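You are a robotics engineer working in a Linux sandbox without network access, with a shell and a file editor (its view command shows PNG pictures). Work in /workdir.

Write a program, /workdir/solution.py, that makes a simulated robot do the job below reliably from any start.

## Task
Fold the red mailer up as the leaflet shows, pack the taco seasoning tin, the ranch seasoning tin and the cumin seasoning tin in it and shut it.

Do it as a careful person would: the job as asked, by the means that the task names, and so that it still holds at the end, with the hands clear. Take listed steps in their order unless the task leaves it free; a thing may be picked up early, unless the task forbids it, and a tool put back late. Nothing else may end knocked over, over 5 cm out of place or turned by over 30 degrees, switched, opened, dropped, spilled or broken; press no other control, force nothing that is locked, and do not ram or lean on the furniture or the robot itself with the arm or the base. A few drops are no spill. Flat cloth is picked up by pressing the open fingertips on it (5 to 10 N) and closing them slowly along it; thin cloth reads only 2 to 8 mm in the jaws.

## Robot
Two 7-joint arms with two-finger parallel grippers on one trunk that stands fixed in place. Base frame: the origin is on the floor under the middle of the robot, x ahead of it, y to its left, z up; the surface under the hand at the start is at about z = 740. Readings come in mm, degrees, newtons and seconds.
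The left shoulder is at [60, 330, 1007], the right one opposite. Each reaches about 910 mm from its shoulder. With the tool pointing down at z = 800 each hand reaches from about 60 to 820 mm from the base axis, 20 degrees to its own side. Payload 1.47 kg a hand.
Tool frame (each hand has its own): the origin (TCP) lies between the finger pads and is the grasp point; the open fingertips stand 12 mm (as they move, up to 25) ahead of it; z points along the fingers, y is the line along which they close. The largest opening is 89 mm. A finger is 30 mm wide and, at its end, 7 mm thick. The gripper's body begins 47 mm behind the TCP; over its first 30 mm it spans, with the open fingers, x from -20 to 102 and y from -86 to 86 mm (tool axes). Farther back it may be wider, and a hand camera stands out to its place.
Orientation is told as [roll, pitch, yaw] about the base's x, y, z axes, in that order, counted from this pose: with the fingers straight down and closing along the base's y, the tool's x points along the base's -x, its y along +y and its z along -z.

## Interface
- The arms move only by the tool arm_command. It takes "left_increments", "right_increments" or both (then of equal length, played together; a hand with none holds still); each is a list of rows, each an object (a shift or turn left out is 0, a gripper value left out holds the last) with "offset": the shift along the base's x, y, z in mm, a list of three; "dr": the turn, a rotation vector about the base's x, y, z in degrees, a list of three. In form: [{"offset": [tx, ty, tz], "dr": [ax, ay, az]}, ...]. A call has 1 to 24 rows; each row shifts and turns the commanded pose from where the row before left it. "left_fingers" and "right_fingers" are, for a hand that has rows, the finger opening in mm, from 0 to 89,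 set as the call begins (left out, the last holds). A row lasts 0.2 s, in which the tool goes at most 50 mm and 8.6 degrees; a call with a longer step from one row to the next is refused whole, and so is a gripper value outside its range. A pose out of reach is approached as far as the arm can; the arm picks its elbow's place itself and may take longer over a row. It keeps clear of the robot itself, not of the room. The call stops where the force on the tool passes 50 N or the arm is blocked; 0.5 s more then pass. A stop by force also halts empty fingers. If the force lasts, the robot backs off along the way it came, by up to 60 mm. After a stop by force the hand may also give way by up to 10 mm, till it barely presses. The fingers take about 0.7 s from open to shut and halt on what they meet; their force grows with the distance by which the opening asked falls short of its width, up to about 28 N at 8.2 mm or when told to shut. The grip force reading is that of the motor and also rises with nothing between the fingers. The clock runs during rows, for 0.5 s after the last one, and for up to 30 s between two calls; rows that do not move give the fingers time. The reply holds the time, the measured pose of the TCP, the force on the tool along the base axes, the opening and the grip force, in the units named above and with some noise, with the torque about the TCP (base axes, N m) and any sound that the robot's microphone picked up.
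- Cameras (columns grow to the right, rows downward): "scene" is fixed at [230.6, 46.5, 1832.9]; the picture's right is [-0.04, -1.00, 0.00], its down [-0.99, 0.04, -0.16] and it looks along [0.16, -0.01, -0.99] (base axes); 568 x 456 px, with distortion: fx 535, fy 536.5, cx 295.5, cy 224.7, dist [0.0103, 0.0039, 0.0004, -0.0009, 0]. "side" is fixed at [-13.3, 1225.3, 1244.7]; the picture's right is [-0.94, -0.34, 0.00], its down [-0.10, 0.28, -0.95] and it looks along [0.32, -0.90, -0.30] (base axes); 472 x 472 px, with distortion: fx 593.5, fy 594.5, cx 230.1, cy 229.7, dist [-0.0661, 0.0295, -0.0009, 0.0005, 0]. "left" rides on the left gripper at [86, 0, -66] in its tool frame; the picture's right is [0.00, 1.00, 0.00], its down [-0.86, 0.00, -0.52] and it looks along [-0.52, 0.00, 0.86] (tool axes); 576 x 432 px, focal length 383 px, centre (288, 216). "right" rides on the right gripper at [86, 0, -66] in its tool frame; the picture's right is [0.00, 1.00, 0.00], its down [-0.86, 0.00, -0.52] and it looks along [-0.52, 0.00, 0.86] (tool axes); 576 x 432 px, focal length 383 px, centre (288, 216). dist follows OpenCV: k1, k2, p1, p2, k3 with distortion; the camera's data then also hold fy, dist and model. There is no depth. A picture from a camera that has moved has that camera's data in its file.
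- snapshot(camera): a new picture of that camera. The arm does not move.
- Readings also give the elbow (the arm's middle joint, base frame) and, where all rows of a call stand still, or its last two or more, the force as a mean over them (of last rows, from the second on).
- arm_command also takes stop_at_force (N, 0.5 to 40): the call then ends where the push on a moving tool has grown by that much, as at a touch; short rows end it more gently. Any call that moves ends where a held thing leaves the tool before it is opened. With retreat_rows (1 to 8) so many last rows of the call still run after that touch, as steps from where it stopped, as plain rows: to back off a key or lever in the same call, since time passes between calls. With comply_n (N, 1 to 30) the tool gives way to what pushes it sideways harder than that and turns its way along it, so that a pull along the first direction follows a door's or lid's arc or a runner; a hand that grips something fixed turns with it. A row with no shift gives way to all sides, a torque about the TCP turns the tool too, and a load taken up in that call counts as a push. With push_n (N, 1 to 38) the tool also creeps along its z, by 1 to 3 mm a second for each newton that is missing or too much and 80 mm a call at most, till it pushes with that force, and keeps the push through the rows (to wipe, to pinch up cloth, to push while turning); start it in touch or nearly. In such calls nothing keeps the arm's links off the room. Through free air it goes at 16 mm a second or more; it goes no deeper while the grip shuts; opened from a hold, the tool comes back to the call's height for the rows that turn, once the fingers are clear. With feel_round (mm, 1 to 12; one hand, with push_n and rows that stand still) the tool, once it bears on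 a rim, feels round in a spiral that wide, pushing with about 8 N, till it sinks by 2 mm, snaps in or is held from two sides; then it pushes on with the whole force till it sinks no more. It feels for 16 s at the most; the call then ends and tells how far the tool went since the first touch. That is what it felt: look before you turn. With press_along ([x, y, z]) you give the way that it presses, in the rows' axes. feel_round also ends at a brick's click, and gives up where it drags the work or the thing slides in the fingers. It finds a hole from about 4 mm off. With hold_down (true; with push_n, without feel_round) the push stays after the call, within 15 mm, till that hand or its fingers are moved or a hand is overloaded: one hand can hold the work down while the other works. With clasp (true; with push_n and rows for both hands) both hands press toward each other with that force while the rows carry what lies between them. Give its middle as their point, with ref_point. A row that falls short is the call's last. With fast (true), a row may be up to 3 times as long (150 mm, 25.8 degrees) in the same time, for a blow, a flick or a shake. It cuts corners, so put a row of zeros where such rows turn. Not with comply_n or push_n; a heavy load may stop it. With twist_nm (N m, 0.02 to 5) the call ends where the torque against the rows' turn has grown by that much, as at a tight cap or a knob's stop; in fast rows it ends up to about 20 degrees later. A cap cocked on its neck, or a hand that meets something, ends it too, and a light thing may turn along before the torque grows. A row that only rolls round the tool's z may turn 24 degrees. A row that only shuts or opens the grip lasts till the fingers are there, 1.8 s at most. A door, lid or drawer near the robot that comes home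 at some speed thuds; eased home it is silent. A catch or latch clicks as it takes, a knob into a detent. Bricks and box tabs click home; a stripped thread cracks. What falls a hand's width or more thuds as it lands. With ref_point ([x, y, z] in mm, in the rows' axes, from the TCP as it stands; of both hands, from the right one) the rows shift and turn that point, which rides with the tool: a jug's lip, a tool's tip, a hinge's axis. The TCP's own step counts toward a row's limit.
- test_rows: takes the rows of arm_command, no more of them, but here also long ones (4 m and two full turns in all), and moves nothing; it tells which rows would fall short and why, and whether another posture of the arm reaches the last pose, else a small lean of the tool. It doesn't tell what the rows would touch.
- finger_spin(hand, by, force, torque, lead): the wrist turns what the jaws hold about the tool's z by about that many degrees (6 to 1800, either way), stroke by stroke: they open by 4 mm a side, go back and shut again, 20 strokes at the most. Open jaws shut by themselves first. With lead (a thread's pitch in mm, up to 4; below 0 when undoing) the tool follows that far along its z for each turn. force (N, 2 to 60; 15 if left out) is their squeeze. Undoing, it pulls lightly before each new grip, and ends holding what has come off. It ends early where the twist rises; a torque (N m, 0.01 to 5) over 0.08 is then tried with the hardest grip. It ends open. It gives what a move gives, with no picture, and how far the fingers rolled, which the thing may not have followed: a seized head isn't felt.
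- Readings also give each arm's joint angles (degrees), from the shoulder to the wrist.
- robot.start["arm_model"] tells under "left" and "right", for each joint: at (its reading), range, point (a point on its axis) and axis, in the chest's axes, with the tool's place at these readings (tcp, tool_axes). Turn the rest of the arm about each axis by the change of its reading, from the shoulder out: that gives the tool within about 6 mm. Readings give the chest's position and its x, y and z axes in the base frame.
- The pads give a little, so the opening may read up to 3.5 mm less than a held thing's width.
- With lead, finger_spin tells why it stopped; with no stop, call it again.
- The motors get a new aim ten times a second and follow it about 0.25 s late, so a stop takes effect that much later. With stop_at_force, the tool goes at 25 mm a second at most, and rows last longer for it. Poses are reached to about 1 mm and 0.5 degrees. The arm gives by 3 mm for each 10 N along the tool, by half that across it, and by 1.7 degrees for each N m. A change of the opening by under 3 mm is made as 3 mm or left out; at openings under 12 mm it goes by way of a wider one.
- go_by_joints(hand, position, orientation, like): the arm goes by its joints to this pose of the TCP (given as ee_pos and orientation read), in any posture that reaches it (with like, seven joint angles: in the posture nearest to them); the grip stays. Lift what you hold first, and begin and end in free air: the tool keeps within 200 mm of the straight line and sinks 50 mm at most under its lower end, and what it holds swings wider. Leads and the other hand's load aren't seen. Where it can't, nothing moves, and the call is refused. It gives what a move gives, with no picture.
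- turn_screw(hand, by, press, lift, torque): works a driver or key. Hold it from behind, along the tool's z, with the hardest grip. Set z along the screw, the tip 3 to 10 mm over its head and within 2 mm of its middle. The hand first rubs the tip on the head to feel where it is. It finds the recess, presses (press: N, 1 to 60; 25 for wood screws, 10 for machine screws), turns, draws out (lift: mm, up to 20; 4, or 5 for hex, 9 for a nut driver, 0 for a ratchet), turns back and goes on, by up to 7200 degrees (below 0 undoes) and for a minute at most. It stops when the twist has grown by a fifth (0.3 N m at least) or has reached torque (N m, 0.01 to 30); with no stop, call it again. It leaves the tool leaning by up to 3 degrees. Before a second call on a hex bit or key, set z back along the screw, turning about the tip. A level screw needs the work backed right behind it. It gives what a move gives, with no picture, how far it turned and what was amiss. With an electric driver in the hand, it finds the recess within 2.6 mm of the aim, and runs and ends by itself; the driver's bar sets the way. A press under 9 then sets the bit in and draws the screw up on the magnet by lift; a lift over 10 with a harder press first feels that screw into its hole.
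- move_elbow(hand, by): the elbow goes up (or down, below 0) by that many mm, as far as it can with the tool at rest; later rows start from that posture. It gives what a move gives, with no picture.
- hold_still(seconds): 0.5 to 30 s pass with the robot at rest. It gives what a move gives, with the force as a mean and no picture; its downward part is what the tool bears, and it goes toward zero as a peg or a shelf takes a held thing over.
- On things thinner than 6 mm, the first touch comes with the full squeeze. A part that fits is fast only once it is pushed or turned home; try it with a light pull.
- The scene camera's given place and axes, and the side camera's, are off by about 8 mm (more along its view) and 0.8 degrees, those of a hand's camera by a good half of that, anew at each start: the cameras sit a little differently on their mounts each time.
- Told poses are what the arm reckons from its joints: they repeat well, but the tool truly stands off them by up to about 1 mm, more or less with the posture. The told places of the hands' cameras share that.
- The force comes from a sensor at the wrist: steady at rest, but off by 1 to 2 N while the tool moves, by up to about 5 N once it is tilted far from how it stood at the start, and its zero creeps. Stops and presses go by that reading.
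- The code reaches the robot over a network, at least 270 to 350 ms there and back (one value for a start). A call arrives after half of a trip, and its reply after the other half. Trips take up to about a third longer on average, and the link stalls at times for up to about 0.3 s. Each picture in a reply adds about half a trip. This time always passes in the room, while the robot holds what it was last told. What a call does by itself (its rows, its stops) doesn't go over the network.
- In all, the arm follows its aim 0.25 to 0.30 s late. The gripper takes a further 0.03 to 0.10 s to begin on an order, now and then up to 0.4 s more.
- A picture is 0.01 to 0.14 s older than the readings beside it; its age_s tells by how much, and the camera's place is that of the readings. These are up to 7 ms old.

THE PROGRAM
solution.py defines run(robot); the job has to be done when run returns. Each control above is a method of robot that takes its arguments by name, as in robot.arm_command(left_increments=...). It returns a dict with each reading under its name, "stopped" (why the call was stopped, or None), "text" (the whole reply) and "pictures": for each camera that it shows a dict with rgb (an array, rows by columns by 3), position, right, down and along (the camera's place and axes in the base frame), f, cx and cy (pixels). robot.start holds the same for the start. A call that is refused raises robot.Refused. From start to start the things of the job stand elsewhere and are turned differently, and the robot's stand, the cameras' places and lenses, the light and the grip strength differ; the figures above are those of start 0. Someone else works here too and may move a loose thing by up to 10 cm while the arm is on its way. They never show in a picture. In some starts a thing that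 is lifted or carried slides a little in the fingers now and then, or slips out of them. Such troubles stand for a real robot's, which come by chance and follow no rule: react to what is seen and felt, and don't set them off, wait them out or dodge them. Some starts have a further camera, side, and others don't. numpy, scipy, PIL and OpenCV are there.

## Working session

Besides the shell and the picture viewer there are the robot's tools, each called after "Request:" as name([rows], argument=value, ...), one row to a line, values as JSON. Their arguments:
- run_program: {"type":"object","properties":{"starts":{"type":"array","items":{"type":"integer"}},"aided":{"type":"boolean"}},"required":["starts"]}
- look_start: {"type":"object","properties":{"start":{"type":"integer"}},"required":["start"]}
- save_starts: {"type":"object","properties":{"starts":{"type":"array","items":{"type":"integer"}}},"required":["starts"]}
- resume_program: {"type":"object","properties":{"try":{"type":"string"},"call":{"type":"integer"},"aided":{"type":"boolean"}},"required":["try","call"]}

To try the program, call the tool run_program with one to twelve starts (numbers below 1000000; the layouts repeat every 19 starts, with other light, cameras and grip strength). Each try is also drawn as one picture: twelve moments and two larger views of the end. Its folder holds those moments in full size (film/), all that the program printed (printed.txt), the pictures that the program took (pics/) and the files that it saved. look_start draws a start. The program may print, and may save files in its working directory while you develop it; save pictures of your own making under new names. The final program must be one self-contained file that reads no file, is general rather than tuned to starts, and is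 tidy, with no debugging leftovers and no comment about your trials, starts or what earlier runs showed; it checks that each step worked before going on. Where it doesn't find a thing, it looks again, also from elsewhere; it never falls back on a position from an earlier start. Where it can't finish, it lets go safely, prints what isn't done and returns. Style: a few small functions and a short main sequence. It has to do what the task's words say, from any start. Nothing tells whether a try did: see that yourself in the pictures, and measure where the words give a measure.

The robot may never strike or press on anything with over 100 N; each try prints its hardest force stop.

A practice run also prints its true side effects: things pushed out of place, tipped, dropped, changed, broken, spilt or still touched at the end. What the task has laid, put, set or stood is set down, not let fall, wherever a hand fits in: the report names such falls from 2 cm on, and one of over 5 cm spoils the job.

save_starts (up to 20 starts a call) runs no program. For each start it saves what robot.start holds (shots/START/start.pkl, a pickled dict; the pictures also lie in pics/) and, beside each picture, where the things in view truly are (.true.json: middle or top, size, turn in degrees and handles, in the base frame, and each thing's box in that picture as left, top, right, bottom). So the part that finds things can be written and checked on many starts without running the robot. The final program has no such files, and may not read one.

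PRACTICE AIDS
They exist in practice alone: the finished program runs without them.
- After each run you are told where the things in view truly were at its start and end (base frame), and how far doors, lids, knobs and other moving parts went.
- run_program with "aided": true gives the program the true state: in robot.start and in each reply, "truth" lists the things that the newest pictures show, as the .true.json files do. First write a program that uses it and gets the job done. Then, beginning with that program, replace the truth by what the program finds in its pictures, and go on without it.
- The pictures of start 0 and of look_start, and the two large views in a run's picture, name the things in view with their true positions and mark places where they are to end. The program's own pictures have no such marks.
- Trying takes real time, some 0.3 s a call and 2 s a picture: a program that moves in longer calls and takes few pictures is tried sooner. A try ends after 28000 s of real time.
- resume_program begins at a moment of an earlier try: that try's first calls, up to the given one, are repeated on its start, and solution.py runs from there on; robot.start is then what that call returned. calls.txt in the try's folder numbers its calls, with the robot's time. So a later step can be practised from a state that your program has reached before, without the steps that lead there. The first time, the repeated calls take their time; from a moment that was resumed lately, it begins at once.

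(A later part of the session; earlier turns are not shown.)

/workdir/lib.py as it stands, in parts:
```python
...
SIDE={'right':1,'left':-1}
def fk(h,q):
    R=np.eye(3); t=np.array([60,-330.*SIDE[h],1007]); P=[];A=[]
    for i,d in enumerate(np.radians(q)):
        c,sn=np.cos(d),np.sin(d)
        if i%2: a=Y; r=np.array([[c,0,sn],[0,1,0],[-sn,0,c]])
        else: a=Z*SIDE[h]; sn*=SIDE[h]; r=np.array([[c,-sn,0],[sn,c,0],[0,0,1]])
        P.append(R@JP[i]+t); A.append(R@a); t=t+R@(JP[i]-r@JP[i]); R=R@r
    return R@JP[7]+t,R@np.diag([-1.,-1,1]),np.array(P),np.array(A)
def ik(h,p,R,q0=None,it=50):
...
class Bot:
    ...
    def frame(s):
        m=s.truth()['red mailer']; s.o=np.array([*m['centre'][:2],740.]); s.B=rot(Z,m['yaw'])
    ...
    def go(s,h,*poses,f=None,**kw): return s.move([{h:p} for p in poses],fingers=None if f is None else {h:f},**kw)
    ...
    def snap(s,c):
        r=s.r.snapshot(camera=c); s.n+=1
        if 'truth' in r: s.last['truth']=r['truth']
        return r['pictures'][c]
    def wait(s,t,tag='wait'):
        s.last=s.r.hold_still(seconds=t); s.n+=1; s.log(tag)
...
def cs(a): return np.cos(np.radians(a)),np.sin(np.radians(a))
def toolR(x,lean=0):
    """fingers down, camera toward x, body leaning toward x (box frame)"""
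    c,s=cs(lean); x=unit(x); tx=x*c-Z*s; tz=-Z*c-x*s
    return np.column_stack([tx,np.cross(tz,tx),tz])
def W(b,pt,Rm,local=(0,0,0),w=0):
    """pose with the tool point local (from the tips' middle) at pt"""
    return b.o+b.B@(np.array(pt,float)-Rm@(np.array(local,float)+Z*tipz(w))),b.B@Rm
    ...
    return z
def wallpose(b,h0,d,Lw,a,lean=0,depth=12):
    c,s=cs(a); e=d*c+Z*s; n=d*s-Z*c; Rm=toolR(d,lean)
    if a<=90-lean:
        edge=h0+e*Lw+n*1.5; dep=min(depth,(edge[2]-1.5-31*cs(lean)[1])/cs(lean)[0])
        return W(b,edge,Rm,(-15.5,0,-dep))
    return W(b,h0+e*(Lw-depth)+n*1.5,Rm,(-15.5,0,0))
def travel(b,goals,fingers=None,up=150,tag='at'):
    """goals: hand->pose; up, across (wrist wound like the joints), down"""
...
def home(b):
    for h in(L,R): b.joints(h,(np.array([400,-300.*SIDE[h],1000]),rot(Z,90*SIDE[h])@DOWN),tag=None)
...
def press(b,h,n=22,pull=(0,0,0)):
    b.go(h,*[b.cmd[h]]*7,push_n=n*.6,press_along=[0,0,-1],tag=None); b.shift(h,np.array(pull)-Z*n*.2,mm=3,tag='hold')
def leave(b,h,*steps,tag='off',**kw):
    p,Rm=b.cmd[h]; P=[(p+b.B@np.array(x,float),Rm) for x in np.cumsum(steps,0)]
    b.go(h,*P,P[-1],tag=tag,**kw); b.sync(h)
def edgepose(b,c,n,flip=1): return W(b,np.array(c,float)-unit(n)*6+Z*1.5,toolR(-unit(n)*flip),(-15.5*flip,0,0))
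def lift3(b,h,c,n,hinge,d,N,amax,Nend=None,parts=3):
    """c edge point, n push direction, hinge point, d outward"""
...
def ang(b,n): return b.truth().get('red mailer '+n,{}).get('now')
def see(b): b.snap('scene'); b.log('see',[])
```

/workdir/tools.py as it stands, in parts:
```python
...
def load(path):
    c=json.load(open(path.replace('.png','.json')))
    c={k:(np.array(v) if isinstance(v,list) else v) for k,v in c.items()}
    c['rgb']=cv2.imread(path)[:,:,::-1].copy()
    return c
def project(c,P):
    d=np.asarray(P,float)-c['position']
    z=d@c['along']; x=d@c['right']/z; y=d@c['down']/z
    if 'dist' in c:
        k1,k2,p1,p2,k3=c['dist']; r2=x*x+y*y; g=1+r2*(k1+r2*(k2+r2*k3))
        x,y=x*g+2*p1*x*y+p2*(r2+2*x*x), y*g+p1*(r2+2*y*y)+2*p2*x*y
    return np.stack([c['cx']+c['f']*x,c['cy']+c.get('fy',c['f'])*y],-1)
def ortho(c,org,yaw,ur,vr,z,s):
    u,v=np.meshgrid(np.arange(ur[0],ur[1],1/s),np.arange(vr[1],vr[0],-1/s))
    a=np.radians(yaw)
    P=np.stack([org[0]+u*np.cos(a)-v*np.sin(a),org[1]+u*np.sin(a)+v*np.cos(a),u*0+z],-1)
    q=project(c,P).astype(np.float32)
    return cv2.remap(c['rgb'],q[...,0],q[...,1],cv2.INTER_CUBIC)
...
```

Request:
run_program(starts=[11,1], aided=true)

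```text
start 11: the program ran to its end; ended at 57 s after 26 calls; force stops 0; side effects: kit box is still touched; picture: runs/018_start11/film.png
truly, at the start (base frame, mm): red mailer middle [448.0, 17.0, 741.0], turned -97.0 degrees; taco seasoning tin middle [744.0, 251.0, 757.0], turned -36.0 degrees; red mailer inside top [452.0, 16.0, 743.0], turned -97.0 degrees; ranch seasoning tin middle [614.0, 229.0, 757.0], turned -119.0 degrees; cumin seasoning tin middle [521.0, -308.0, 757.0], turned 75.0 degrees; red mailer right wall top middle [427.0, -152.0, 741.0], turned to 0.0 degrees (shut 90.0, open 0.0); red mailer right inner wall middle [423.0, -186.0, 741.0], turned to 0.0 degrees (shut 90.0, open 0.0); red mailer right outer wall middle [431.0, -117.0, 741.0], turned to 0.0 degrees (shut 90.0, open 0.0); red mailer right back ear middle [523.0, -121.0, 741.0], turned to 0.0 degrees (shut 90.0, open 0.0); red mailer right front ear middle [341.0, -99.0, 741.0], turned to -0.0 degrees (shut 90.0, open 0.0); red mailer right lid wing middle [618.0, -120.0, 741.0], turned to 0.0 degrees (shut 90.0, open 0.0); red mailer back wall middle [540.0, 6.0, 741.0], turned to -0.0 degrees (shut 90.0, open 0.0); red mailer front wall middle [355.0, 28.0, 741.0], turned to 0.0 degrees (shut 90.0, open 0.0); red mailer lid middle [631.0, -5.0, 741.0], turned to -0.0 degrees (shut 90.0, open 0.0); red mailer left outer wall middle [464.0, 151.0, 741.0], turned to 0.0 degrees (shut 90.0, open 0.0); red mailer left back ear middle [554.0, 132.0, 741.0], turned to 0.0 degrees (shut 90.0, open 0.0)
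truly, at the end (base frame, mm): red mailer middle [448.0, 16.0, 741.0], turned -97.0 degrees; taco seasoning tin middle [744.0, 251.0, 757.0], turned -36.0 degrees; red mailer inside top [452.0, 15.0, 743.0], turned -97.0 degrees; ranch seasoning tin middle [614.0, 229.0, 757.0], turned -119.0 degrees; cumin seasoning tin middle [521.0, -308.0, 757.0], turned 75.0 degrees; red mailer back wall middle [541.0, 5.0, 741.0], turned to 0.0 degrees (shut 90.0, open 0.0); red mailer front wall middle [356.0, 27.0, 742.0], turned to 0.0 degrees (shut 90.0, open 0.0); red mailer right outer wall middle [432.0, -118.0, 741.0], turned to 0.0 degrees (shut 90.0, open 0.0); red mailer right back ear middle [524.0, -122.0, 741.0], turned to 0.0 degrees (shut 90.0, open 0.0); red mailer right front ear middle [342.0, -100.0, 742.0], turned to 0.0 degrees (shut 90.0, open 0.0); red mailer right wall top middle [428.0, -153.0, 742.0], turned to -0.0 degrees (shut 90.0, open 0.0); red mailer left outer wall middle [464.0, 150.0, 741.0], turned to 0.0 degrees (shut 90.0, open 0.0); red mailer left back ear middle [554.0, 131.0, 741.0], turned to 0.0 degrees (shut 90.0, open 0.0); red mailer lid middle [631.0, -6.0, 742.0], turned to 0.3 degrees (shut 90.0, open 0.0); red mailer right inner wall middle [424.0, -187.0, 742.0], turned to -0.0 degrees (shut 90.0, open 0.0); red mailer left front ear middle [372.0, 153.0, 742.0], turned to 0.0 degrees (shut 90.0, open 0.0)
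truly, parts that move: red mailer right wall top turns from 90 (shut) to 0 (open) degrees: 0 at the start, 0 to 0 on the way, -0 at the end; red mailer right inner wall turns from 90 (shut) to 0 (open) degrees: 0 at the start, 0 to 0 on the way, -0 at the end; red mailer right outer wall turns from 90 (shut) to 0 (open) degrees: 0 at the start, 0 to 0 on the way, 0 at the end; red mailer right back ear turns from 90 (shut) to 0 (open) degrees: 0 at the start, 0 to 0 on the way, 0 at the end; red mailer right front ear turns from 90 (shut) to 0 (open) degrees: -0 at the start, -0 to -0 on the way, 0 at the end; red mailer right lid wing turns from 90 (shut) to 0 (open) degrees: 0 at the start, 0 to 1.4 on the way, 1.4 at the end; red mailer back wall turns from 90 (shut) to 0 (open) degrees: -0 at the start, -0 to 4.3 on the way, 0 at the end; red mailer front wall turns from 90 (shut) to 0 (open) degrees: 0 at the start, 0 to 0 on the way, 0 at the end
4 13s/25 at L(23.7,10.0,6.2)F(-0.2,-0.0,0.0) R(116.1,256.6,1.4)F(0.3,-0.6,1.5) box[0 0 1]/-97/t0 
6 18s/40 hold L(24.2,11.4,4.4)F(-7.0,-4.7,27.4) box[1 0 1]/-97/t0 
7 20s/47 touch R(115.8,256.7,1.4)F(0.8,-0.1,2.7) box[1 0 1]/-97/t0 
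8 23s/60 push R(112.4,247.5,1.1)F(1.1,1.7,3.1) box[1 0 1]/-97/t0 
9 25s/66 lift6 R(113.1,245.7,20.1)F(0.6,3.4,-0.5) B=4 Lid=3 Rw=1 box[1 0 1]/-97/t0 
10 27s/75 lift17 R(111.9,239.1,52.1)F(0.1,0.3,-0.1) Rw=1 box[1 0 1]/-97/t0 
11 28s/80 lift30 R(112.1,222.6,86.7)F(0.1,0.5,0.2) Rw=1 box[1 0 1]/-97/t0 
12 30s/86 lift45 R(112.5,195.6,123.8)F(-0.0,0.1,0.4) Rw=1 box[1 0 1]/-97/t0 
13 32s/93 off R(127.2,241.0,143.4)F(0.1,0.5,-0.1) Rw=1 box[1 0 1]/-97/t0 
14 32s/95 see Rw=1 box[1 0 1]/-97/t0 
   TEXT right hand out of reach, approached as far as the arm can: row 22 (row 22: the arm would meet the other arm; short by 7.0 mm and 7.0 degrees)
   TEXT right hand out of reach, approached as far as the arm can: row 1 (row 1: the arm would meet the other arm; short by 7.0 mm and 7.0 degrees)
!! short right [116.  73.  12.] [33.6, -9.2, 1.5, 147.9, 0.7, 41.4, -2.7]
   TEXT right hand out of reach, approached as far as the arm can: row 1 (row 1: the arm would meet the other arm; short by 7.0 mm and 7.0 degrees)
!! short right [116.  73.  87.] [33.6, -9.2, 1.5, 147.9, 0.7, 41.4, -2.7]
19 45s/150 at R(145.5,-72.9,88.4)F(0.2,0.4,0.0) box[0 0 1]/-97/t0 
20 47s/160 touch R(145.6,-73.3,75.7)F(0.2,0.2,0.0) box[0 0 1]/-97/t0 
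21 50s/171 push R(146.0,-25.1,75.9)F(-0.3,0.5,0.1) box[0 0 1]/-97/t0 
22 51s/181 lift13 R(145.7,-24.2,89.2)F(0.2,0.1,0.0) box[0 0 1]/-97/t0 
23 53s/190 lift35 R(145.8,-16.5,108.8)F(-0.2,-0.2,-0.1) box[0 0 1]/-97/t0 
24 55s/199 lift62 R(145.8,2.7,127.1)F(0.6,0.1,0.3) box[0 0 1]/-97/t0 
25 56s/207 off R(145.6,-33.2,160.0)F(0.3,0.3,-0.1) box[0 0 1]/-97/t0 
26 56s/212 see box[0 0 1]/-97/t0

start 1: the program ran to its end; ended at 59 s after 26 calls; force stops 0; side effects: kit box is still touched; picture: runs/018_start1/film.png
truly, at the start (base frame, mm): red mailer middle [394.0, 101.0, 741.0], turned -98.0 degrees; taco seasoning tin middle [573.0, 354.0, 757.0], turned 45.0 degrees; red mailer inside top [398.0, 100.0, 743.0], turned -98.0 degrees; ranch seasoning tin middle [733.0, 273.0, 757.0], turned 158.0 degrees; cumin seasoning tin middle [562.0, -131.0, 757.0], turned 103.0 degrees; red mailer right back ear middle [466.0, -39.0, 741.0], turned to 0.0 degrees (shut 90.0, open 0.0); red mailer right outer wall middle [374.0, -33.0, 741.0], turned to 0.0 degrees (shut 90.0, open 0.0); red mailer right wall top middle [369.0, -67.0, 741.0], turned to 0.0 degrees (shut 90.0, open 0.0); red mailer right lid wing middle [560.0, -41.0, 741.0], turned to 0.0 degrees (shut 90.0, open 0.0); red mailer right inner wall middle [364.0, -101.0, 741.0], turned to 0.0 degrees (shut 90.0, open 0.0); red mailer back wall middle [486.0, 87.0, 741.0], turned to -0.0 degrees (shut 90.0, open 0.0); red mailer lid middle [576.0, 74.0, 741.0], turned to -0.0 degrees (shut 90.0, open 0.0); red mailer right front ear middle [284.0, -12.0, 741.0], turned to -0.0 degrees (shut 90.0, open 0.0); red mailer left inner wall middle [424.0, 303.0, 741.0], turned to 0.0 degrees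 (shut 90.0, open 0.0); red mailer left wall top middle [419.0, 269.0, 741.0], turned to 0.0 degrees (shut 90.0, open 0.0); red mailer front wall middle [302.0, 114.0, 741.0], turned to 0.0 degrees (shut 90.0, open 0.0)
truly, at the end (base frame, mm): red mailer middle [394.0, 100.0, 741.0], turned -98.0 degrees; taco seasoning tin middle [573.0, 354.0, 757.0], turned 45.0 degrees; red mailer inside top [398.0, 99.0, 743.0], turned -98.0 degrees; ranch seasoning tin middle [733.0, 273.0, 757.0], turned 158.0 degrees; cumin seasoning tin middle [562.0, -131.0, 757.0], turned 103.0 degrees; red mailer back wall middle [487.0, 86.0, 742.0], turned to 0.2 degrees (shut 90.0, open 0.0); red mailer front wall middle [303.0, 114.0, 742.0], turned to 0.0 degrees (shut 90.0, open 0.0); red mailer right outer wall middle [375.0, -34.0, 741.0], turned to 0.0 degrees (shut 90.0, open 0.0); red mailer right back ear middle [466.0, -40.0, 742.0], turned to 0.0 degrees (shut 90.0, open 0.0); red mailer right front ear middle [285.0, -13.0, 742.0], turned to 0.0 degrees (shut 90.0, open 0.0); red mailer right wall top middle [369.0, -68.0, 742.0], turned to -0.0 degrees (shut 90.0, open 0.0); red mailer left outer wall middle [414.0, 233.0, 741.0], turned to 0.0 degrees (shut 90.0, open 0.0); red mailer left back ear middle [504.0, 212.0, 742.0], turned to 0.0 degrees (shut 90.0, open 0.0); red mailer lid middle [577.0, 73.0, 742.0], turned to -0.3 degrees (shut 90.0, open 0.0); red mailer right inner wall middle [364.0, -102.0, 742.0], turned to -0.0 degrees (shut 90.0, open 0.0); red mailer left front ear middle [322.0, 239.0, 742.0], turned to 0.0 degrees (shut 90.0, open 0.0)
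truly, parts that move: red mailer right back ear turns from 90 (shut) to 0 (open) degrees: 0 at the start, 0 to 0 on the way, 0 at the end; red mailer right outer wall turns from 90 (shut) to 0 (open) degrees: 0 at the start, 0 to 0 on the way, 0 at the end; red mailer right wall top turns from 90 (shut) to 0 (open) degrees: 0 at the start, 0 to 0 on the way, -0 at the end; red mailer right lid wing turns from 90 (shut) to 0 (open) degrees: 0 at the start, 0 to 3.5 on the way, 0.7 at the end; red mailer right inner wall turns from 90 (shut) to 0 (open) degrees: 0 at the start, 0 to 0 on the way, -0 at the end; red mailer back wall turns from 90 (shut) to 0 (open) degrees: -0 at the start, -0 to 10.6 on the way, 0.2 at the end; red mailer lid turns from 90 (shut) to 0 (open) degrees: -0 at the start, -0.3 to 9.7 on the way, -0.3 at the end; red mailer right front ear turns from 90 (shut) to 0 (open) degrees: -0 at the start, -0 to -0 on the way, 0 at the end
4 14s/24 at L(24.8,9.3,5.8)F(0.4,0.3,0.3) R(117.1,257.3,2.1)F(-0.2,-0.3,0.0) box[0 0 1]/-98/t0 
6 18s/36 hold L(25.2,10.6,4.1)F(-6.7,-5.6,30.4) box[0 0 1]/-98/t0 
7 20s/42 touch R(116.2,257.8,0.9)F(0.4,-2.1,4.3) box[0 0 1]/-98/t0 
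8 24s/58 push R(113.3,246.2,1.2)F(1.3,6.4,2.7) box[0 0 1]/-98/t0 
9 25s/65 lift6 R(113.3,245.2,20.0)F(0.2,7.0,-0.1) B=4 Lid=3 Rw=2 box[0 0 1]/-98/t0 
10 27s/72 lift17 R(113.5,238.2,51.7)F(0.8,6.8,0.3) B=11 Lid=10 Rw=4 box[0 0 1]/-99/t0 
11 29s/81 lift30 R(112.2,219.8,85.4)F(0.0,-0.2,0.0) Rw=1 box[0 0 1]/-99/t0 
12 31s/86 lift45 R(111.9,192.4,120.9)F(0.0,-0.1,0.0) Rw=1 box[1 0 1]/-99/t0 
13 33s/94 off R(126.3,235.7,140.6)F(-0.1,0.2,-0.1) Rw=1 box[1 0 1]/-99/t0 
14 33s/97 see Rw=1 box[1 0 1]/-99/t0 
   TEXT right hand out of reach, approached as far as the arm can: row 22 (row 22: the arm would meet the other arm; short by 7.0 mm and 7.0 degrees)
   TEXT right hand out of reach, approached as far as the arm can: row 1 (row 1: the arm would meet the other arm; short by 7.0 mm and 7.0 degrees)
!! short right [115.  75.  12.] [41.3, -6.1, 9.3, 144.6, 3.0, 41.2, 14.8]
   TEXT right hand out of reach, approached as far as the arm can: row 1 (row 1: the arm would meet the other arm; short by 7.0 mm and 7.0 degrees)
!! short right [115.  75.  87.] [41.3, -6.1, 9.3, 144.6, 3.0, 41.2, 14.8]
19 47s/153 at R(144.9,-71.1,88.8)F(0.4,0.4,-0.3) box[0 0 1]/-98/t0 
20 49s/162 touch R(145.1,-71.6,76.2)F(0.0,0.0,-0.2) box[0 0 1]/-98/t0 
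21 51s/174 push R(144.9,-25.0,76.2)F(-0.2,-0.0,-0.1) box[0 0 1]/-98/t0 
22 53s/183 lift13 R(145.5,-23.8,89.0)F(-0.2,-0.3,0.0) box[0 0 1]/-98/t0 
23 55s/192 lift35 R(145.4,-16.7,109.4)F(-0.0,-0.4,0.0) box[0 0 1]/-98/t0 
24 56s/200 lift62 R(145.1,2.4,128.4)F(-0.2,-0.0,0.1) box[0 0 1]/-98/t0 
25 58s/209 off R(145.4,-32.8,161.0)F(0.2,-0.3,-0.3) box[0 0 1]/-98/t0 
26 58s/213 see box[0 0 1]/-98/t0
```

```bash
cd /workdir
python3 - <<'EOF'
from tools import *
import glob
best=[]
org=None
for f in sorted(glob.glob('runs/00[2-5]_start0/pics/*.png')):
    if 'scene' in f or 'side' in f: continue
    try: c=load(f)
    except Exception as e: continue
    t=json.load(open('shots/0/pics/000_scene.true.json'))['things']; m=[x for x in t if x['name']=='red mailer'][0]
    a=np.radians(m['yaw']); 
    for su in(1,-1):
        P=np.array([m['centre'][0]+su*120*np.cos(a)-140*np.sin(a),m['centre'][1]+su*120*np.sin(a)+140*np.cos(a),743])
        q=project(c,P); d=np.linalg.norm(P-c['position'])
        if 80<q[0]<500 and 60<q[1]<300: best.append((d,f,su))
best.sort(); print(best[:5],m)
ims=[]
for d,f,su in best[:2]:
    ur=(80,170) if su>0 else (-170,-80)
    o=ortho(load(f),m['centre'],m['yaw'],ur,(90,260),743,5)
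    for u in range(ur[0],ur[1],10): cv2.line(o,((u-ur[0])*5,0),((u-ur[0])*5,849),(255,255,0) if u%50 else (0,255,0),1)
    for v in range(90,260,10): cv2.line(o,(0,(260-v)*5),(449,(260-v)*5),(255,255,0) if v%50 else (0,255,0),1)
    ims.append(o)
cv2.imwrite('v/a.png',np.hstack(ims)[:,:,::-1])
EOF
```

```text
[(np.float64(211.5918698191415), 'runs/003_start0/pics/009_right.png', 1), (np.float64(283.14007998671053), 'runs/004_start0/pics/006_right.png', 1), (np.float64(283.14007998671053), 'runs/004_start0/pics/009_right.png', 1), (np.float64(283.14007998671053), 'runs/004_start0/pics/015_right.png', 1), (np.float64(283.14007998671053), 'runs/004_start0/pics/017_right.png', 1)] {'name': 'red mailer', 'centre': [348.0, 26.0, 741.0], 'size': [206.0, 123.0, 3.0], 'yaw': -111.0, 'tilt': 0, 'foot_top_z': [740.0, 743.0], 'box': [249, 208, 364, 297]}
```

View /workdir/v/a.png

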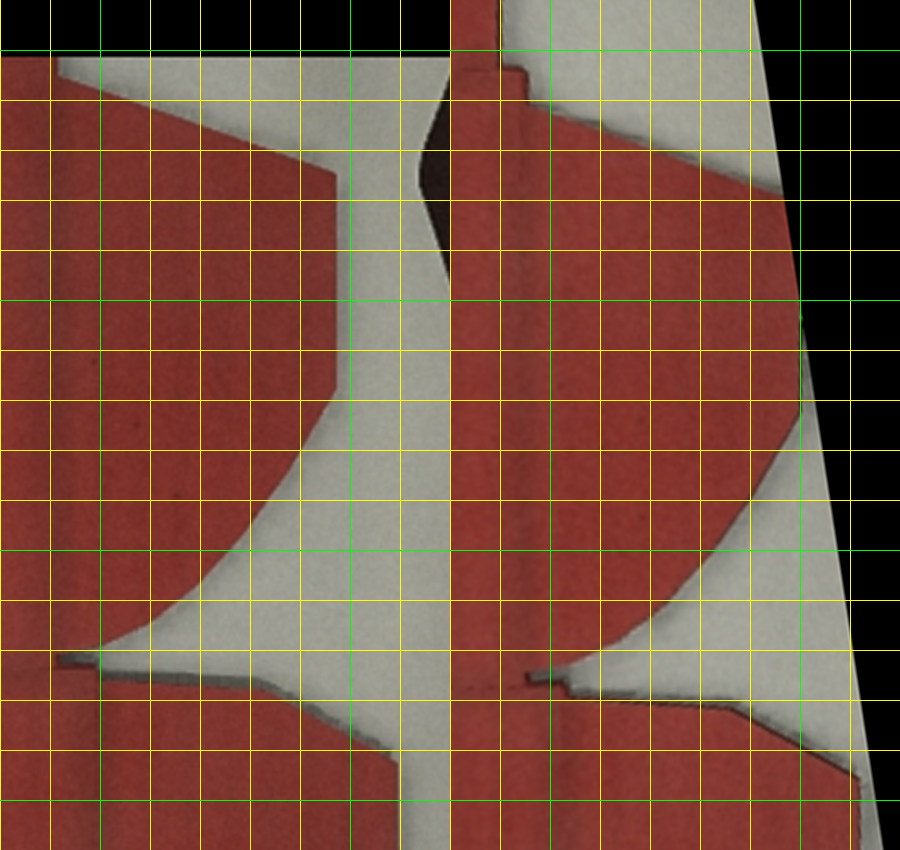

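```bash
cd /workdir && python3 - <<'EOF'
s=open('/workdir/lib.py').read()
s+='''def around(b,h,pose,f=None,up=120,tag='at',clear=250):
    """one hand: up, out from the other hand, round it while the wrist turns, in, down"""
    o=np.array(b.last[(L if h==R else R)+'_ee_pos']); p0,R0=b.cmd[h]; p,Rm=pose; z=max(740+up,0)
    q0=np.array(b.last[h+'_joint angles']); q1,_=ik(h,p,Rm)
    def polar(x): d=x-o; return np.hypot(*d[:2]),np.arctan2(d[0],-SIDE[h]*d[1])
    def cart(r,a,z): return np.array([o[0]+r*np.sin(a),o[1]-SIDE[h]*r*np.cos(a),z])
    (r0,a0),(r1,a1)=polar(p0),polar(p); z0,z1=max(p0[2],z),max(p[2],z)
    c=clear if abs(q1[6]-q0[6])>50 else 0
    path=[(cart(r0,a0,z0),R0),(cart(max(r0,c),a0,z0),R0)]
    for t in np.linspace(0,1,9)[1:]:
        path.append((cart(max(r0+(r1-r0)*t,c),a0+(a1-a0)*t,z0+(z1-z0)*t),fk(h,q0+(q1-q0)*t)[1] if t<1 else Rm))
    path.append((cart(r1,a1,z1),Rm))
    b.go(h,*path,mm=48,deg=8.4,f=f,tag=None)
    b.go(h,pose,pose,mm=35,tag=tag)
def sweeper(b,h,h0,d,Lw,depth=12,step=15,mm=22,flip=1):
    def sweep(a0,a1):
        P=lambda a: wallpose(b,np.array(h0),d,Lw,a,0,depth,flip)
        b.go(h,*[P(a) for a in np.linspace(a0,a1,2+int(abs(a1-a0)/step))],P(a1),P(a1),mm=mm,tag=f'a{a1}')
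    return sweep
'''
s=s.replace("def wallpose(b,h0,d,Lw,a,lean=0,depth=12):","def wallpose(b,h0,d,Lw,a,lean=0,depth=12,flip=1):").replace("Rm=toolR(d,lean)\n","Rm=toolR(d*flip,lean*flip)\n").replace("return W(b,edge,Rm,(-15.5,0,-dep))","return W(b,edge,Rm,(-15.5*flip,0,-dep))").replace("return W(b,h0+e*(Lw-depth)+n*1.5,Rm,(-15.5,0,0))","return W(b,h0+e*(Lw-depth)+n*1.5,Rm,(-15.5*flip,0,0))")
open('/workdir/lib.py','w').write(s)
EOF
cat > e.py <<'EOF'
def run(robot):
    b=Bot(robot); b.frame(); home(b); x=int(b.o[0])
    if x==394:
        Rm=toolR((.6,.8,0)); sy=np.sign(Rm[1,1]); c=np.array([128,122.5,0])
        travel(b,{L:W(b,(70,-25,6),toolR(-X),w=40),R:W(b,c+(2,4,1.5),Rm,(-15.5,-7*sy,0))},{L:40,R:0})
        press(b,L,30,(0,4,0)); b.snap('right')
        lift3(b,R,c,(-.2,-1,0),np.array([0,61.5,1.5]),Y,15,50,10,parts=4); b.snap('right')
        leave(b,R,(10,15,0),(60,30,0)); see(b)
        return
    c=(30,-124.5,0)
    travel(b,{L:W(b,(25,10,6),toolR(-X),w=40),R:edgepose(b,c,Y)},{L:40,R:0})
    press(b,L,30,(0,-5,0))
    lift3(b,R,c,Y,np.array([0,-61.5,0]),-Y,14,62,8,parts=2)
    leave(b,R,(0,-35,3),(0,0,30)); see(b)
    if ang(b,'front wall')<15: return
    leave(b,L,(0,0,25),tag=None); b.frame()
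    travel(b,{L:W(b,(-50,30,6),toolR(-X,10),w=20),R:wallpose(b,np.array([70,-61.5,1.5]),-Y,63,10)},{L:20},up=70)
    press(b,L,28)
    sweep=sweeper(b,R,(70,-61.5,1.5),-Y,63)
    def ear(e0,e1,side=1):
        def P(e):
            c,s=cs(e); n=np.array([s,-c,0])*side
            return W(b,np.array([100,-61.5,25])+np.array([c,s,0])*40+n*1.5+np.sign(n)*(9,15.5,0),toolR(-Y))
        b.go(R,*[P(e) for e in np.linspace(e0,e1,2+int(abs(e1-e0)/15))],P(e1),mm=15,tag=f'ear{e1}'); return P
    if x==448:
        sweep(10,90); sweep(90,30); sweep(30,120); sweep(120,55)
        sweep(55,135); sweep(135,55); sweep(55,150); sweep(150,65);  sweep(65,160); b.snap('scene'); sweep(160,70); b.wait(3); sweep(70,172); sweep(172,70); see(b)
    else:
        for k in range(2): sweep(10 if k==0 else 40,100); sweep(100,35)
        sweep(40,100); b.wait(10); sweep(100,35)
        # reverse
        def back(a): 
            c,s=cs(a); return W(b,np.array([70,-61.5-55*c+2*s,1.5+55*s+2*c]),toolR(-Y),(15.5,0,0))
        b.go(R,W(b,(70,-120,90),toolR(-Y)),W(b,(70,-60,90),toolR(-Y)),back(70),tag=None)
        for a in(35,20,3): b.go(R,*[back(t) for t in np.linspace(70,a,5)],back(a),tag=f'rev{a}'); b.go(R,*[back(t) for t in np.linspace(a,70,5)],back(70),tag='rel')
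        b.go(R,W(b,(70,-60,90),toolR(-Y)),W(b,(70,-150,90),toolR(-Y)),tag=None)
        sweep(3,165); sweep(165,60); see(b); b.frame()
        b.go(R,W(b,(70,-120,90),toolR(-Y)),W(b,(150,-25,90),toolR(-Y)),tag=None)
        ear(20,-20,-1); ear(-20,-45,-1); ear(-45,20,-1); see(b)
EOF
cat lib.py e.py > solution.py && python3 -c "import solution"
```

```text
(no output)
```

Request:
run_program(starts=[11,1,4], aided=true)

```text
start 11: the program ran to its end; ended at 33 s after 13 calls; force stops 0; side effects: kit box is still touched; picture: runs/019_start11/film.png
truly, at the start (base frame, mm): red mailer middle [448.0, 17.0, 741.0], turned -97.0 degrees; taco seasoning tin middle [744.0, 251.0, 757.0], turned -36.0 degrees; red mailer inside top [452.0, 16.0, 743.0], turned -97.0 degrees; ranch seasoning tin middle [614.0, 229.0, 757.0], turned -119.0 degrees; cumin seasoning tin middle [521.0, -308.0, 757.0], turned 75.0 degrees; red mailer right wall top middle [427.0, -152.0, 741.0], turned to 0.0 degrees (shut 90.0, open 0.0); red mailer right inner wall middle [423.0, -186.0, 741.0], turned to 0.0 degrees (shut 90.0, open 0.0); red mailer right outer wall middle [431.0, -117.0, 741.0], turned to 0.0 degrees (shut 90.0, open 0.0); red mailer right back ear middle [523.0, -121.0, 741.0], turned to 0.0 degrees (shut 90.0, open 0.0); red mailer right front ear middle [341.0, -99.0, 741.0], turned to -0.0 degrees (shut 90.0, open 0.0); red mailer right lid wing middle [618.0, -120.0, 741.0], turned to 0.0 degrees (shut 90.0, open 0.0); red mailer back wall middle [540.0, 6.0, 741.0], turned to -0.0 degrees (shut 90.0, open 0.0); red mailer front wall middle [355.0, 28.0, 741.0], turned to 0.0 degrees (shut 90.0, open 0.0); red mailer lid middle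 [631.0, -5.0, 741.0], turned to -0.0 degrees (shut 90.0, open 0.0); red mailer left outer wall middle [464.0, 151.0, 741.0], turned to 0.0 degrees (shut 90.0, open 0.0); red mailer left back ear middle [554.0, 132.0, 741.0], turned to 0.0 degrees (shut 90.0, open 0.0)
truly, at the end (base frame, mm): red mailer middle [452.0, 15.0, 741.0], turned -97.0 degrees; taco seasoning tin middle [744.0, 251.0, 757.0], turned -36.0 degrees; red mailer inside top [456.0, 14.0, 743.0], turned -97.0 degrees; ranch seasoning tin middle [614.0, 229.0, 757.0], turned -119.0 degrees; cumin seasoning tin middle [521.0, -308.0, 757.0], turned 75.0 degrees; red mailer back wall middle [544.0, 4.0, 741.0], turned to 0.0 degrees (shut 90.0, open 0.0); red mailer front wall middle [360.0, 25.0, 741.0], turned to 0.0 degrees (shut 90.0, open 0.0); red mailer right outer wall middle [436.0, -120.0, 742.0], turned to 0.1 degrees (shut 90.0, open 0.0); red mailer right back ear middle [528.0, -123.0, 742.0], turned to 0.1 degrees (shut 90.0, open 0.0); red mailer right front ear middle [346.0, -102.0, 742.0], turned to 0.0 degrees (shut 90.0, open 0.0); red mailer right wall top middle [432.0, -154.0, 742.0], turned to -0.0 degrees (shut 90.0, open 0.0); red mailer left outer wall middle [467.0, 149.0, 742.0], turned to 0.1 degrees (shut 90.0, open 0.0); red mailer left back ear middle [557.0, 131.0, 742.0], turned to 0.0 degrees (shut 90.0, open 0.0); red mailer lid middle [635.0, -7.0, 742.0], turned to -0.0 degrees (shut 90.0, open 0.0); red mailer right inner wall middle [428.0, -188.0, 742.0], turned to -0.0 degrees (shut 90.0, open 0.0); red mailer left front ear middle [375.0, 152.0, 742.0], turned to 0.0 degrees (shut 90.0, open 0.0)
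truly, parts that move: red mailer right wall top turns from 90 (shut) to 0 (open) degrees: 0 at the start, 0 to 0 on the way, -0 at the end; red mailer right inner wall turns from 90 (shut) to 0 (open) degrees: 0 at the start, 0 to 0 on the way, -0 at the end; red mailer right outer wall turns from 90 (shut) to 0 (open) degrees: 0 at the start, 0 to 0.2 on the way, 0.1 at the end; red mailer right back ear turns from 90 (shut) to 0 (open) degrees: 0 at the start, 0 to 0.1 on the way, 0.1 at the end; red mailer right front ear turns from 90 (shut) to 0 (open) degrees: -0 at the start, -0 to -0 on the way, 0 at the end; red mailer right lid wing turns from 90 (shut) to 0 (open) degrees: 0 at the start, 0 to 0 on the way, 0 at the end; red mailer back wall turns from 90 (shut) to 0 (open) degrees: -0 at the start, -0 to -0 on the way, 0 at the end; red mailer front wall turns from 90 (shut) to 0 (open) degrees: 0 at the start, 0 to 0 on the way, 0 at the end
5 19s/45 at L(26.1,9.1,7.1)F(0.0,0.0,-0.1) R(31.0,-144.2,2.6)F(0.1,0.4,0.4) box[0 0 1]/-97/t0 
7 23s/65 hold L(27.0,10.4,4.2)F(-6.4,-3.0,26.5) box[1 0 1]/-97/t0 
8 25s/75 touch R(31.0,-144.9,1.2)F(2.0,0.3,5.2) box[1 0 1]/-97/t0 
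9 28s/90 push R(30.8,-136.8,1.1)F(2.2,-13.1,9.1) box[2 2 1]/-97/t0 
   TEXT right hand out of reach, approached as far as the arm can: row 6 (row 6: the arm would meet the other arm; short by 5.0 mm and 0.0 degrees)
10 30s/103 lift23 R(31.0,-127.7,18.6)F(-0.0,0.1,-0.1) box[1 4 1]/-97/t0 
   TEXT right hand out of reach, approached as far as the arm can: row 1 (row 1: the arm would meet the other arm; short by 6.0 mm and 0.0 degrees)
!! short right [  0. -19. -39.] [59.9, 10.4, -7.4, 139.6, 2.0, 29.9, -121.9]
11 31s/107 lift62 R(30.9,-127.8,18.8)F(-0.0,0.2,0.0) box[1 4 1]/-97/t0 
12 33s/114 off R(31.5,-163.0,52.3)F(0.3,0.5,-0.1) box[1 4 1]/-97/t0 
13 33s/116 see box[1 4 1]/-97/t0

start 1: the program ran to its end; ended at 33 s after 16 calls; force stops 0; side effects: kit box is still touched; picture: runs/019_start1/film.png
truly, at the start (base frame, mm): red mailer middle [394.0, 101.0, 741.0], turned -98.0 degrees; taco seasoning tin middle [573.0, 354.0, 757.0], turned 45.0 degrees; red mailer inside top [398.0, 100.0, 743.0], turned -98.0 degrees; ranch seasoning tin middle [733.0, 273.0, 757.0], turned 158.0 degrees; cumin seasoning tin middle [562.0, -131.0, 757.0], turned 103.0 degrees; red mailer right back ear middle [466.0, -39.0, 741.0], turned to 0.0 degrees (shut 90.0, open 0.0); red mailer right outer wall middle [374.0, -33.0, 741.0], turned to 0.0 degrees (shut 90.0, open 0.0); red mailer right wall top middle [369.0, -67.0, 741.0], turned to 0.0 degrees (shut 90.0, open 0.0); red mailer right lid wing middle [560.0, -41.0, 741.0], turned to 0.0 degrees (shut 90.0, open 0.0); red mailer right inner wall middle [364.0, -101.0, 741.0], turned to 0.0 degrees (shut 90.0, open 0.0); red mailer back wall middle [486.0, 87.0, 741.0], turned to -0.0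 degrees (shut 90.0, open 0.0); red mailer lid middle [576.0, 74.0, 741.0], turned to -0.0 degrees (shut 90.0, open 0.0); red mailer right front ear middle [284.0, -12.0, 741.0], turned to -0.0 degrees (shut 90.0, open 0.0); red mailer left inner wall middle [424.0, 303.0, 741.0], turned to 0.0 degrees (shut 90.0, open 0.0); red mailer left wall top middle [419.0, 269.0, 741.0], turned to 0.0 degrees (shut 90.0, open 0.0); red mailer front wall middle [302.0, 114.0, 741.0], turned to 0.0 degrees (shut 90.0, open 0.0)
truly, at the end (base frame, mm): red mailer middle [396.0, 99.0, 741.0], turned -99.0 degrees; taco seasoning tin middle [573.0, 354.0, 757.0], turned 45.0 degrees; red mailer inside top [400.0, 98.0, 743.0], turned -99.0 degrees; ranch seasoning tin middle [733.0, 273.0, 757.0], turned 158.0 degrees; cumin seasoning tin middle [562.0, -131.0, 757.0], turned 103.0 degrees; red mailer right outer wall middle [375.0, -35.0, 742.0], turned to 0.0 degrees (shut 90.0, open 0.0); red mailer right front ear middle [285.0, -13.0, 742.0], turned to 0.0 degrees (shut 90.0, open 0.0); red mailer front wall middle [304.0, 113.0, 742.0], turned to 0.1 degrees (shut 90.0, open 0.0); red mailer right lid wing middle [561.0, -45.0, 747.0], turned to 0.0 degrees (shut 90.0, open 0.0); red mailer right wall top middle [369.0, -69.0, 742.0], turned to -0.0 degrees (shut 90.0, open 0.0); red mailer right back ear middle [466.0, -42.0, 744.0], turned to 3.2 degrees (shut 90.0, open 0.0); red mailer back wall middle [488.0, 84.0, 743.0], turned to 2.7 degrees (shut 90.0, open 0.0); red mailer right inner wall middle [364.0, -103.0, 742.0], turned to -0.0 degrees (shut 90.0, open 0.0); red mailer lid middle [578.0, 69.0, 747.0], turned to -0.5 degrees (shut 90.0, open 0.0); red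 mailer left outer wall middle [417.0, 232.0, 742.0], turned to 0.2 degrees (shut 90.0, open 0.0); red mailer left front ear middle [326.0, 239.0, 742.0], turned to 0.0 degrees (shut 90.0, open 0.0)
truly, parts that move: red mailer right back ear turns from 90 (shut) to 0 (open) degrees: 0 at the start, 0 to 9.8 on the way, 3.2 at the end; red mailer right outer wall turns from 90 (shut) to 0 (open) degrees: 0 at the start, 0 to 0 on the way, 0 at the end; red mailer right wall top turns from 90 (shut) to 0 (open) degrees: 0 at the start, 0 to 0 on the way, -0 at the end; red mailer right lid wing turns from 90 (shut) to 0 (open) degrees: 0 at the start, 0 to 0 on the way, 0 at the end; red mailer right inner wall turns from 90 (shut) to 0 (open) degrees: 0 at the start, 0 to 0 on the way, -0 at the end; red mailer back wall turns from 90 (shut) to 0 (open) degrees: -0 at the start, -0 to 12.5 on the way, 2.7 at the end; red mailer lid turns from 90 (shut) to 0 (open) degrees: -0 at the start, -0.5 to -0 on the way, -0.5 at the end; red mailer right front ear turns from 90 (shut) to 0 (open) degrees: -0 at the start, -0 to -0 on the way, 0 at the end
4 14s/32 at L(69.9,-25.5,6.9)F(0.0,0.0,-0.1) R(133.9,142.2,1.6)F(0.1,-0.2,0.1) box[0 0 1]/-98/t0 
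6 19s/53 hold L(70.5,-22.0,4.1)F(-7.7,-10.4,32.8) box[1 1 1]/-99/t0 
8 21s/68 touch R(133.3,142.5,1.1)F(0.6,-2.3,5.1) box[1 1 1]/-99/t0 
9 24s/82 push R(132.5,134.3,1.5)F(1.9,14.9,1.0) box[2 1 1]/-99/t0 
10 25s/89 lift7 R(132.9,134.0,7.7)F(2.1,14.3,-0.7) B=6 Rbe=1 box[2 2 1]/-99/t0 
11 27s/97 lift19 R(132.8,131.8,18.5)F(0.8,13.6,-1.0) B=12 Rbe=10 box[2 2 1]/-99/t0 
12 28s/106 lift33 R(131.2,117.5,28.5)F(0.7,0.1,0.0) B=3 Lid=-0 Rbe=3 box[2 2 1]/-99/t0 
13 30s/112 lift50 R(130.5,107.2,41.8)F(-0.1,-0.1,0.0) B=3 Lid=-0 Rbe=3 box[2 2 1]/-99/t0 
15 32s/122 off R(200.9,152.4,41.9)F(0.4,-0.4,0.2) B=3 Lid=-0 Rbe=3 box[2 2 1]/-99/t0 
16 32s/126 see B=3 Lid=-0 Rbe=3 box[2 2 1]/-99/t0

start 4: the program ran to its end; ended at 41 s after 13 calls; force stops 0; side effects: kit box is still touched; picture: runs/019_start4/film.png
truly, at the start (base frame, mm): red mailer middle [481.0, -57.0, 741.0], turned -66.0 degrees; taco seasoning tin middle [615.0, 215.0, 757.0], turned 71.0 degrees; red mailer inside top [484.0, -55.0, 743.0], turned -66.0 degrees; ranch seasoning tin middle [585.0, 406.0, 757.0], turned -56.0 degrees; cumin seasoning tin middle [695.0, -182.0, 757.0], turned 99.0 degrees; red mailer front wall middle [396.0, -95.0, 741.0], turned to 0.0 degrees (shut 90.0, open 0.0); red mailer right front ear middle [449.0, -211.0, 741.0], turned to -0.0 degrees (shut 90.0, open 0.0); red mailer right outer wall middle [536.0, -180.0, 741.0], turned to 0.0 degrees (shut 90.0, open 0.0); red mailer right wall top middle [550.0, -212.0, 741.0], turned to 0.0 degrees (shut 90.0, open 0.0); red mailer back wall middle [566.0, -19.0, 741.0], turned to -0.0 degrees (shut 90.0, open 0.0); red mailer right inner wall middle [564.0, -243.0, 741.0], turned to 0.0 degrees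 (shut 90.0, open 0.0); red mailer right back ear middle [617.0, -136.0, 741.0], turned to 0.0 degrees (shut 90.0, open 0.0); red mailer left front ear middle [345.0, 22.0, 741.0], turned to -0.0 degrees (shut 90.0, open 0.0); red mailer left outer wall middle [426.0, 66.0, 741.0], turned to 0.0 degrees (shut 90.0, open 0.0); red mailer left wall top middle [411.0, 98.0, 741.0], turned to 0.0 degrees (shut 90.0, open 0.0); red mailer left back ear middle [512.0, 97.0, 741.0], turned to 0.0 degrees (shut 90.0, open 0.0)
truly, at the end (base frame, mm): red mailer middle [482.0, -58.0, 741.0], turned -66.0 degrees; taco seasoning tin middle [615.0, 215.0, 757.0], turned 71.0 degrees; red mailer inside top [486.0, -56.0, 743.0], turned -66.0 degrees; ranch seasoning tin middle [585.0, 406.0, 757.0], turned -56.0 degrees; cumin seasoning tin middle [695.0, -182.0, 757.0], turned 99.0 degrees; red mailer back wall middle [567.0, -20.0, 741.0], turned to 0.0 degrees (shut 90.0, open 0.0); red mailer front wall middle [397.0, -96.0, 741.0], turned to 0.0 degrees (shut 90.0, open 0.0); red mailer right outer wall middle [537.0, -181.0, 741.0], turned to 0.0 degrees (shut 90.0, open 0.0); red mailer right back ear middle [618.0, -136.0, 741.0], turned to 0.0 degrees (shut 90.0, open 0.0); red mailer right front ear middle [451.0, -212.0, 742.0], turned to 0.0 degrees (shut 90.0, open 0.0); red mailer right wall top middle [552.0, -213.0, 742.0], turned to -0.0 degrees (shut 90.0, open 0.0); red mailer left outer wall middle [427.0, 65.0, 741.0], turned to 0.0 degrees (shut 90.0, open 0.0); red mailer left back ear middle [513.0, 96.0, 742.0], turned to 0.0 degrees (shut 90.0, open 0.0); red mailer right inner wall middle [566.0, -244.0, 742.0], turned to -0.0 degrees (shut 90.0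, open 0.0); red mailer lid middle [650.0, 18.0, 742.0], turned to -0.0 degrees (shut 90.0, open 0.0); red mailer left front ear middle [346.0, 21.0, 742.0], turned to 0.0 degrees (shut 90.0, open 0.0)
truly, parts that move: red mailer front wall turns from 90 (shut) to 0 (open) degrees: 0 at the start, 0 to 0 on the way, 0 at the end; red mailer right front ear turns from 90 (shut) to 0 (open) degrees: -0 at the start, -0 to -0 on the way, 0 at the end; red mailer right outer wall turns from 90 (shut) to 0 (open) degrees: 0 at the start, 0 to 0 on the way, 0 at the end; red mailer right wall top turns from 90 (shut) to 0 (open) degrees: 0 at the start, 0 to 0 on the way, -0 at the end; red mailer back wall turns from 90 (shut) to 0 (open) degrees: -0 at the start, -0 to -0 on the way, 0 at the end; red mailer right inner wall turns from 90 (shut) to 0 (open) degrees: 0 at the start, 0 to 0 on the way, -0 at the end; red mailer right back ear turns from 90 (shut) to 0 (open) degrees: 0 at the start, 0 to 0 on the way, 0 at the end; red mailer left front ear turns from 90 (shut) to 0 (open) degrees: -0 at the start, -0 to -0 on the way, 0 at the end
5 25s/65 at L(25.5,9.6,7.7)F(0.1,-0.2,0.3) R(30.8,-145.3,0.9)F(1.2,0.3,3.9) box[0 0 1]/-66/t0 
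7 30s/85 hold L(28.6,10.0,4.0)F(-7.4,1.3,23.5) box[1 1 1]/-66/t0 
8 32s/95 touch R(30.5,-145.5,0.9)F(2.5,0.7,5.1) box[1 1 1]/-66/t0 
9 34s/110 push R(30.0,-139.1,1.2)F(0.1,-14.6,14.2) box[1 1 1]/-66/t0 
10 36s/121 lift23 R(29.9,-129.1,28.7)F(0.4,0.1,0.2) box[1 1 1]/-66/t0 
11 39s/130 lift62 R(29.9,-104.8,57.9)F(0.2,0.2,0.9) box[1 1 1]/-66/t0 
12 41s/139 off R(29.9,-140.3,90.4)F(0.2,-0.1,0.3) box[1 1 1]/-66/t0 
13 41s/143 see box[1 1 1]/-66/t0
```

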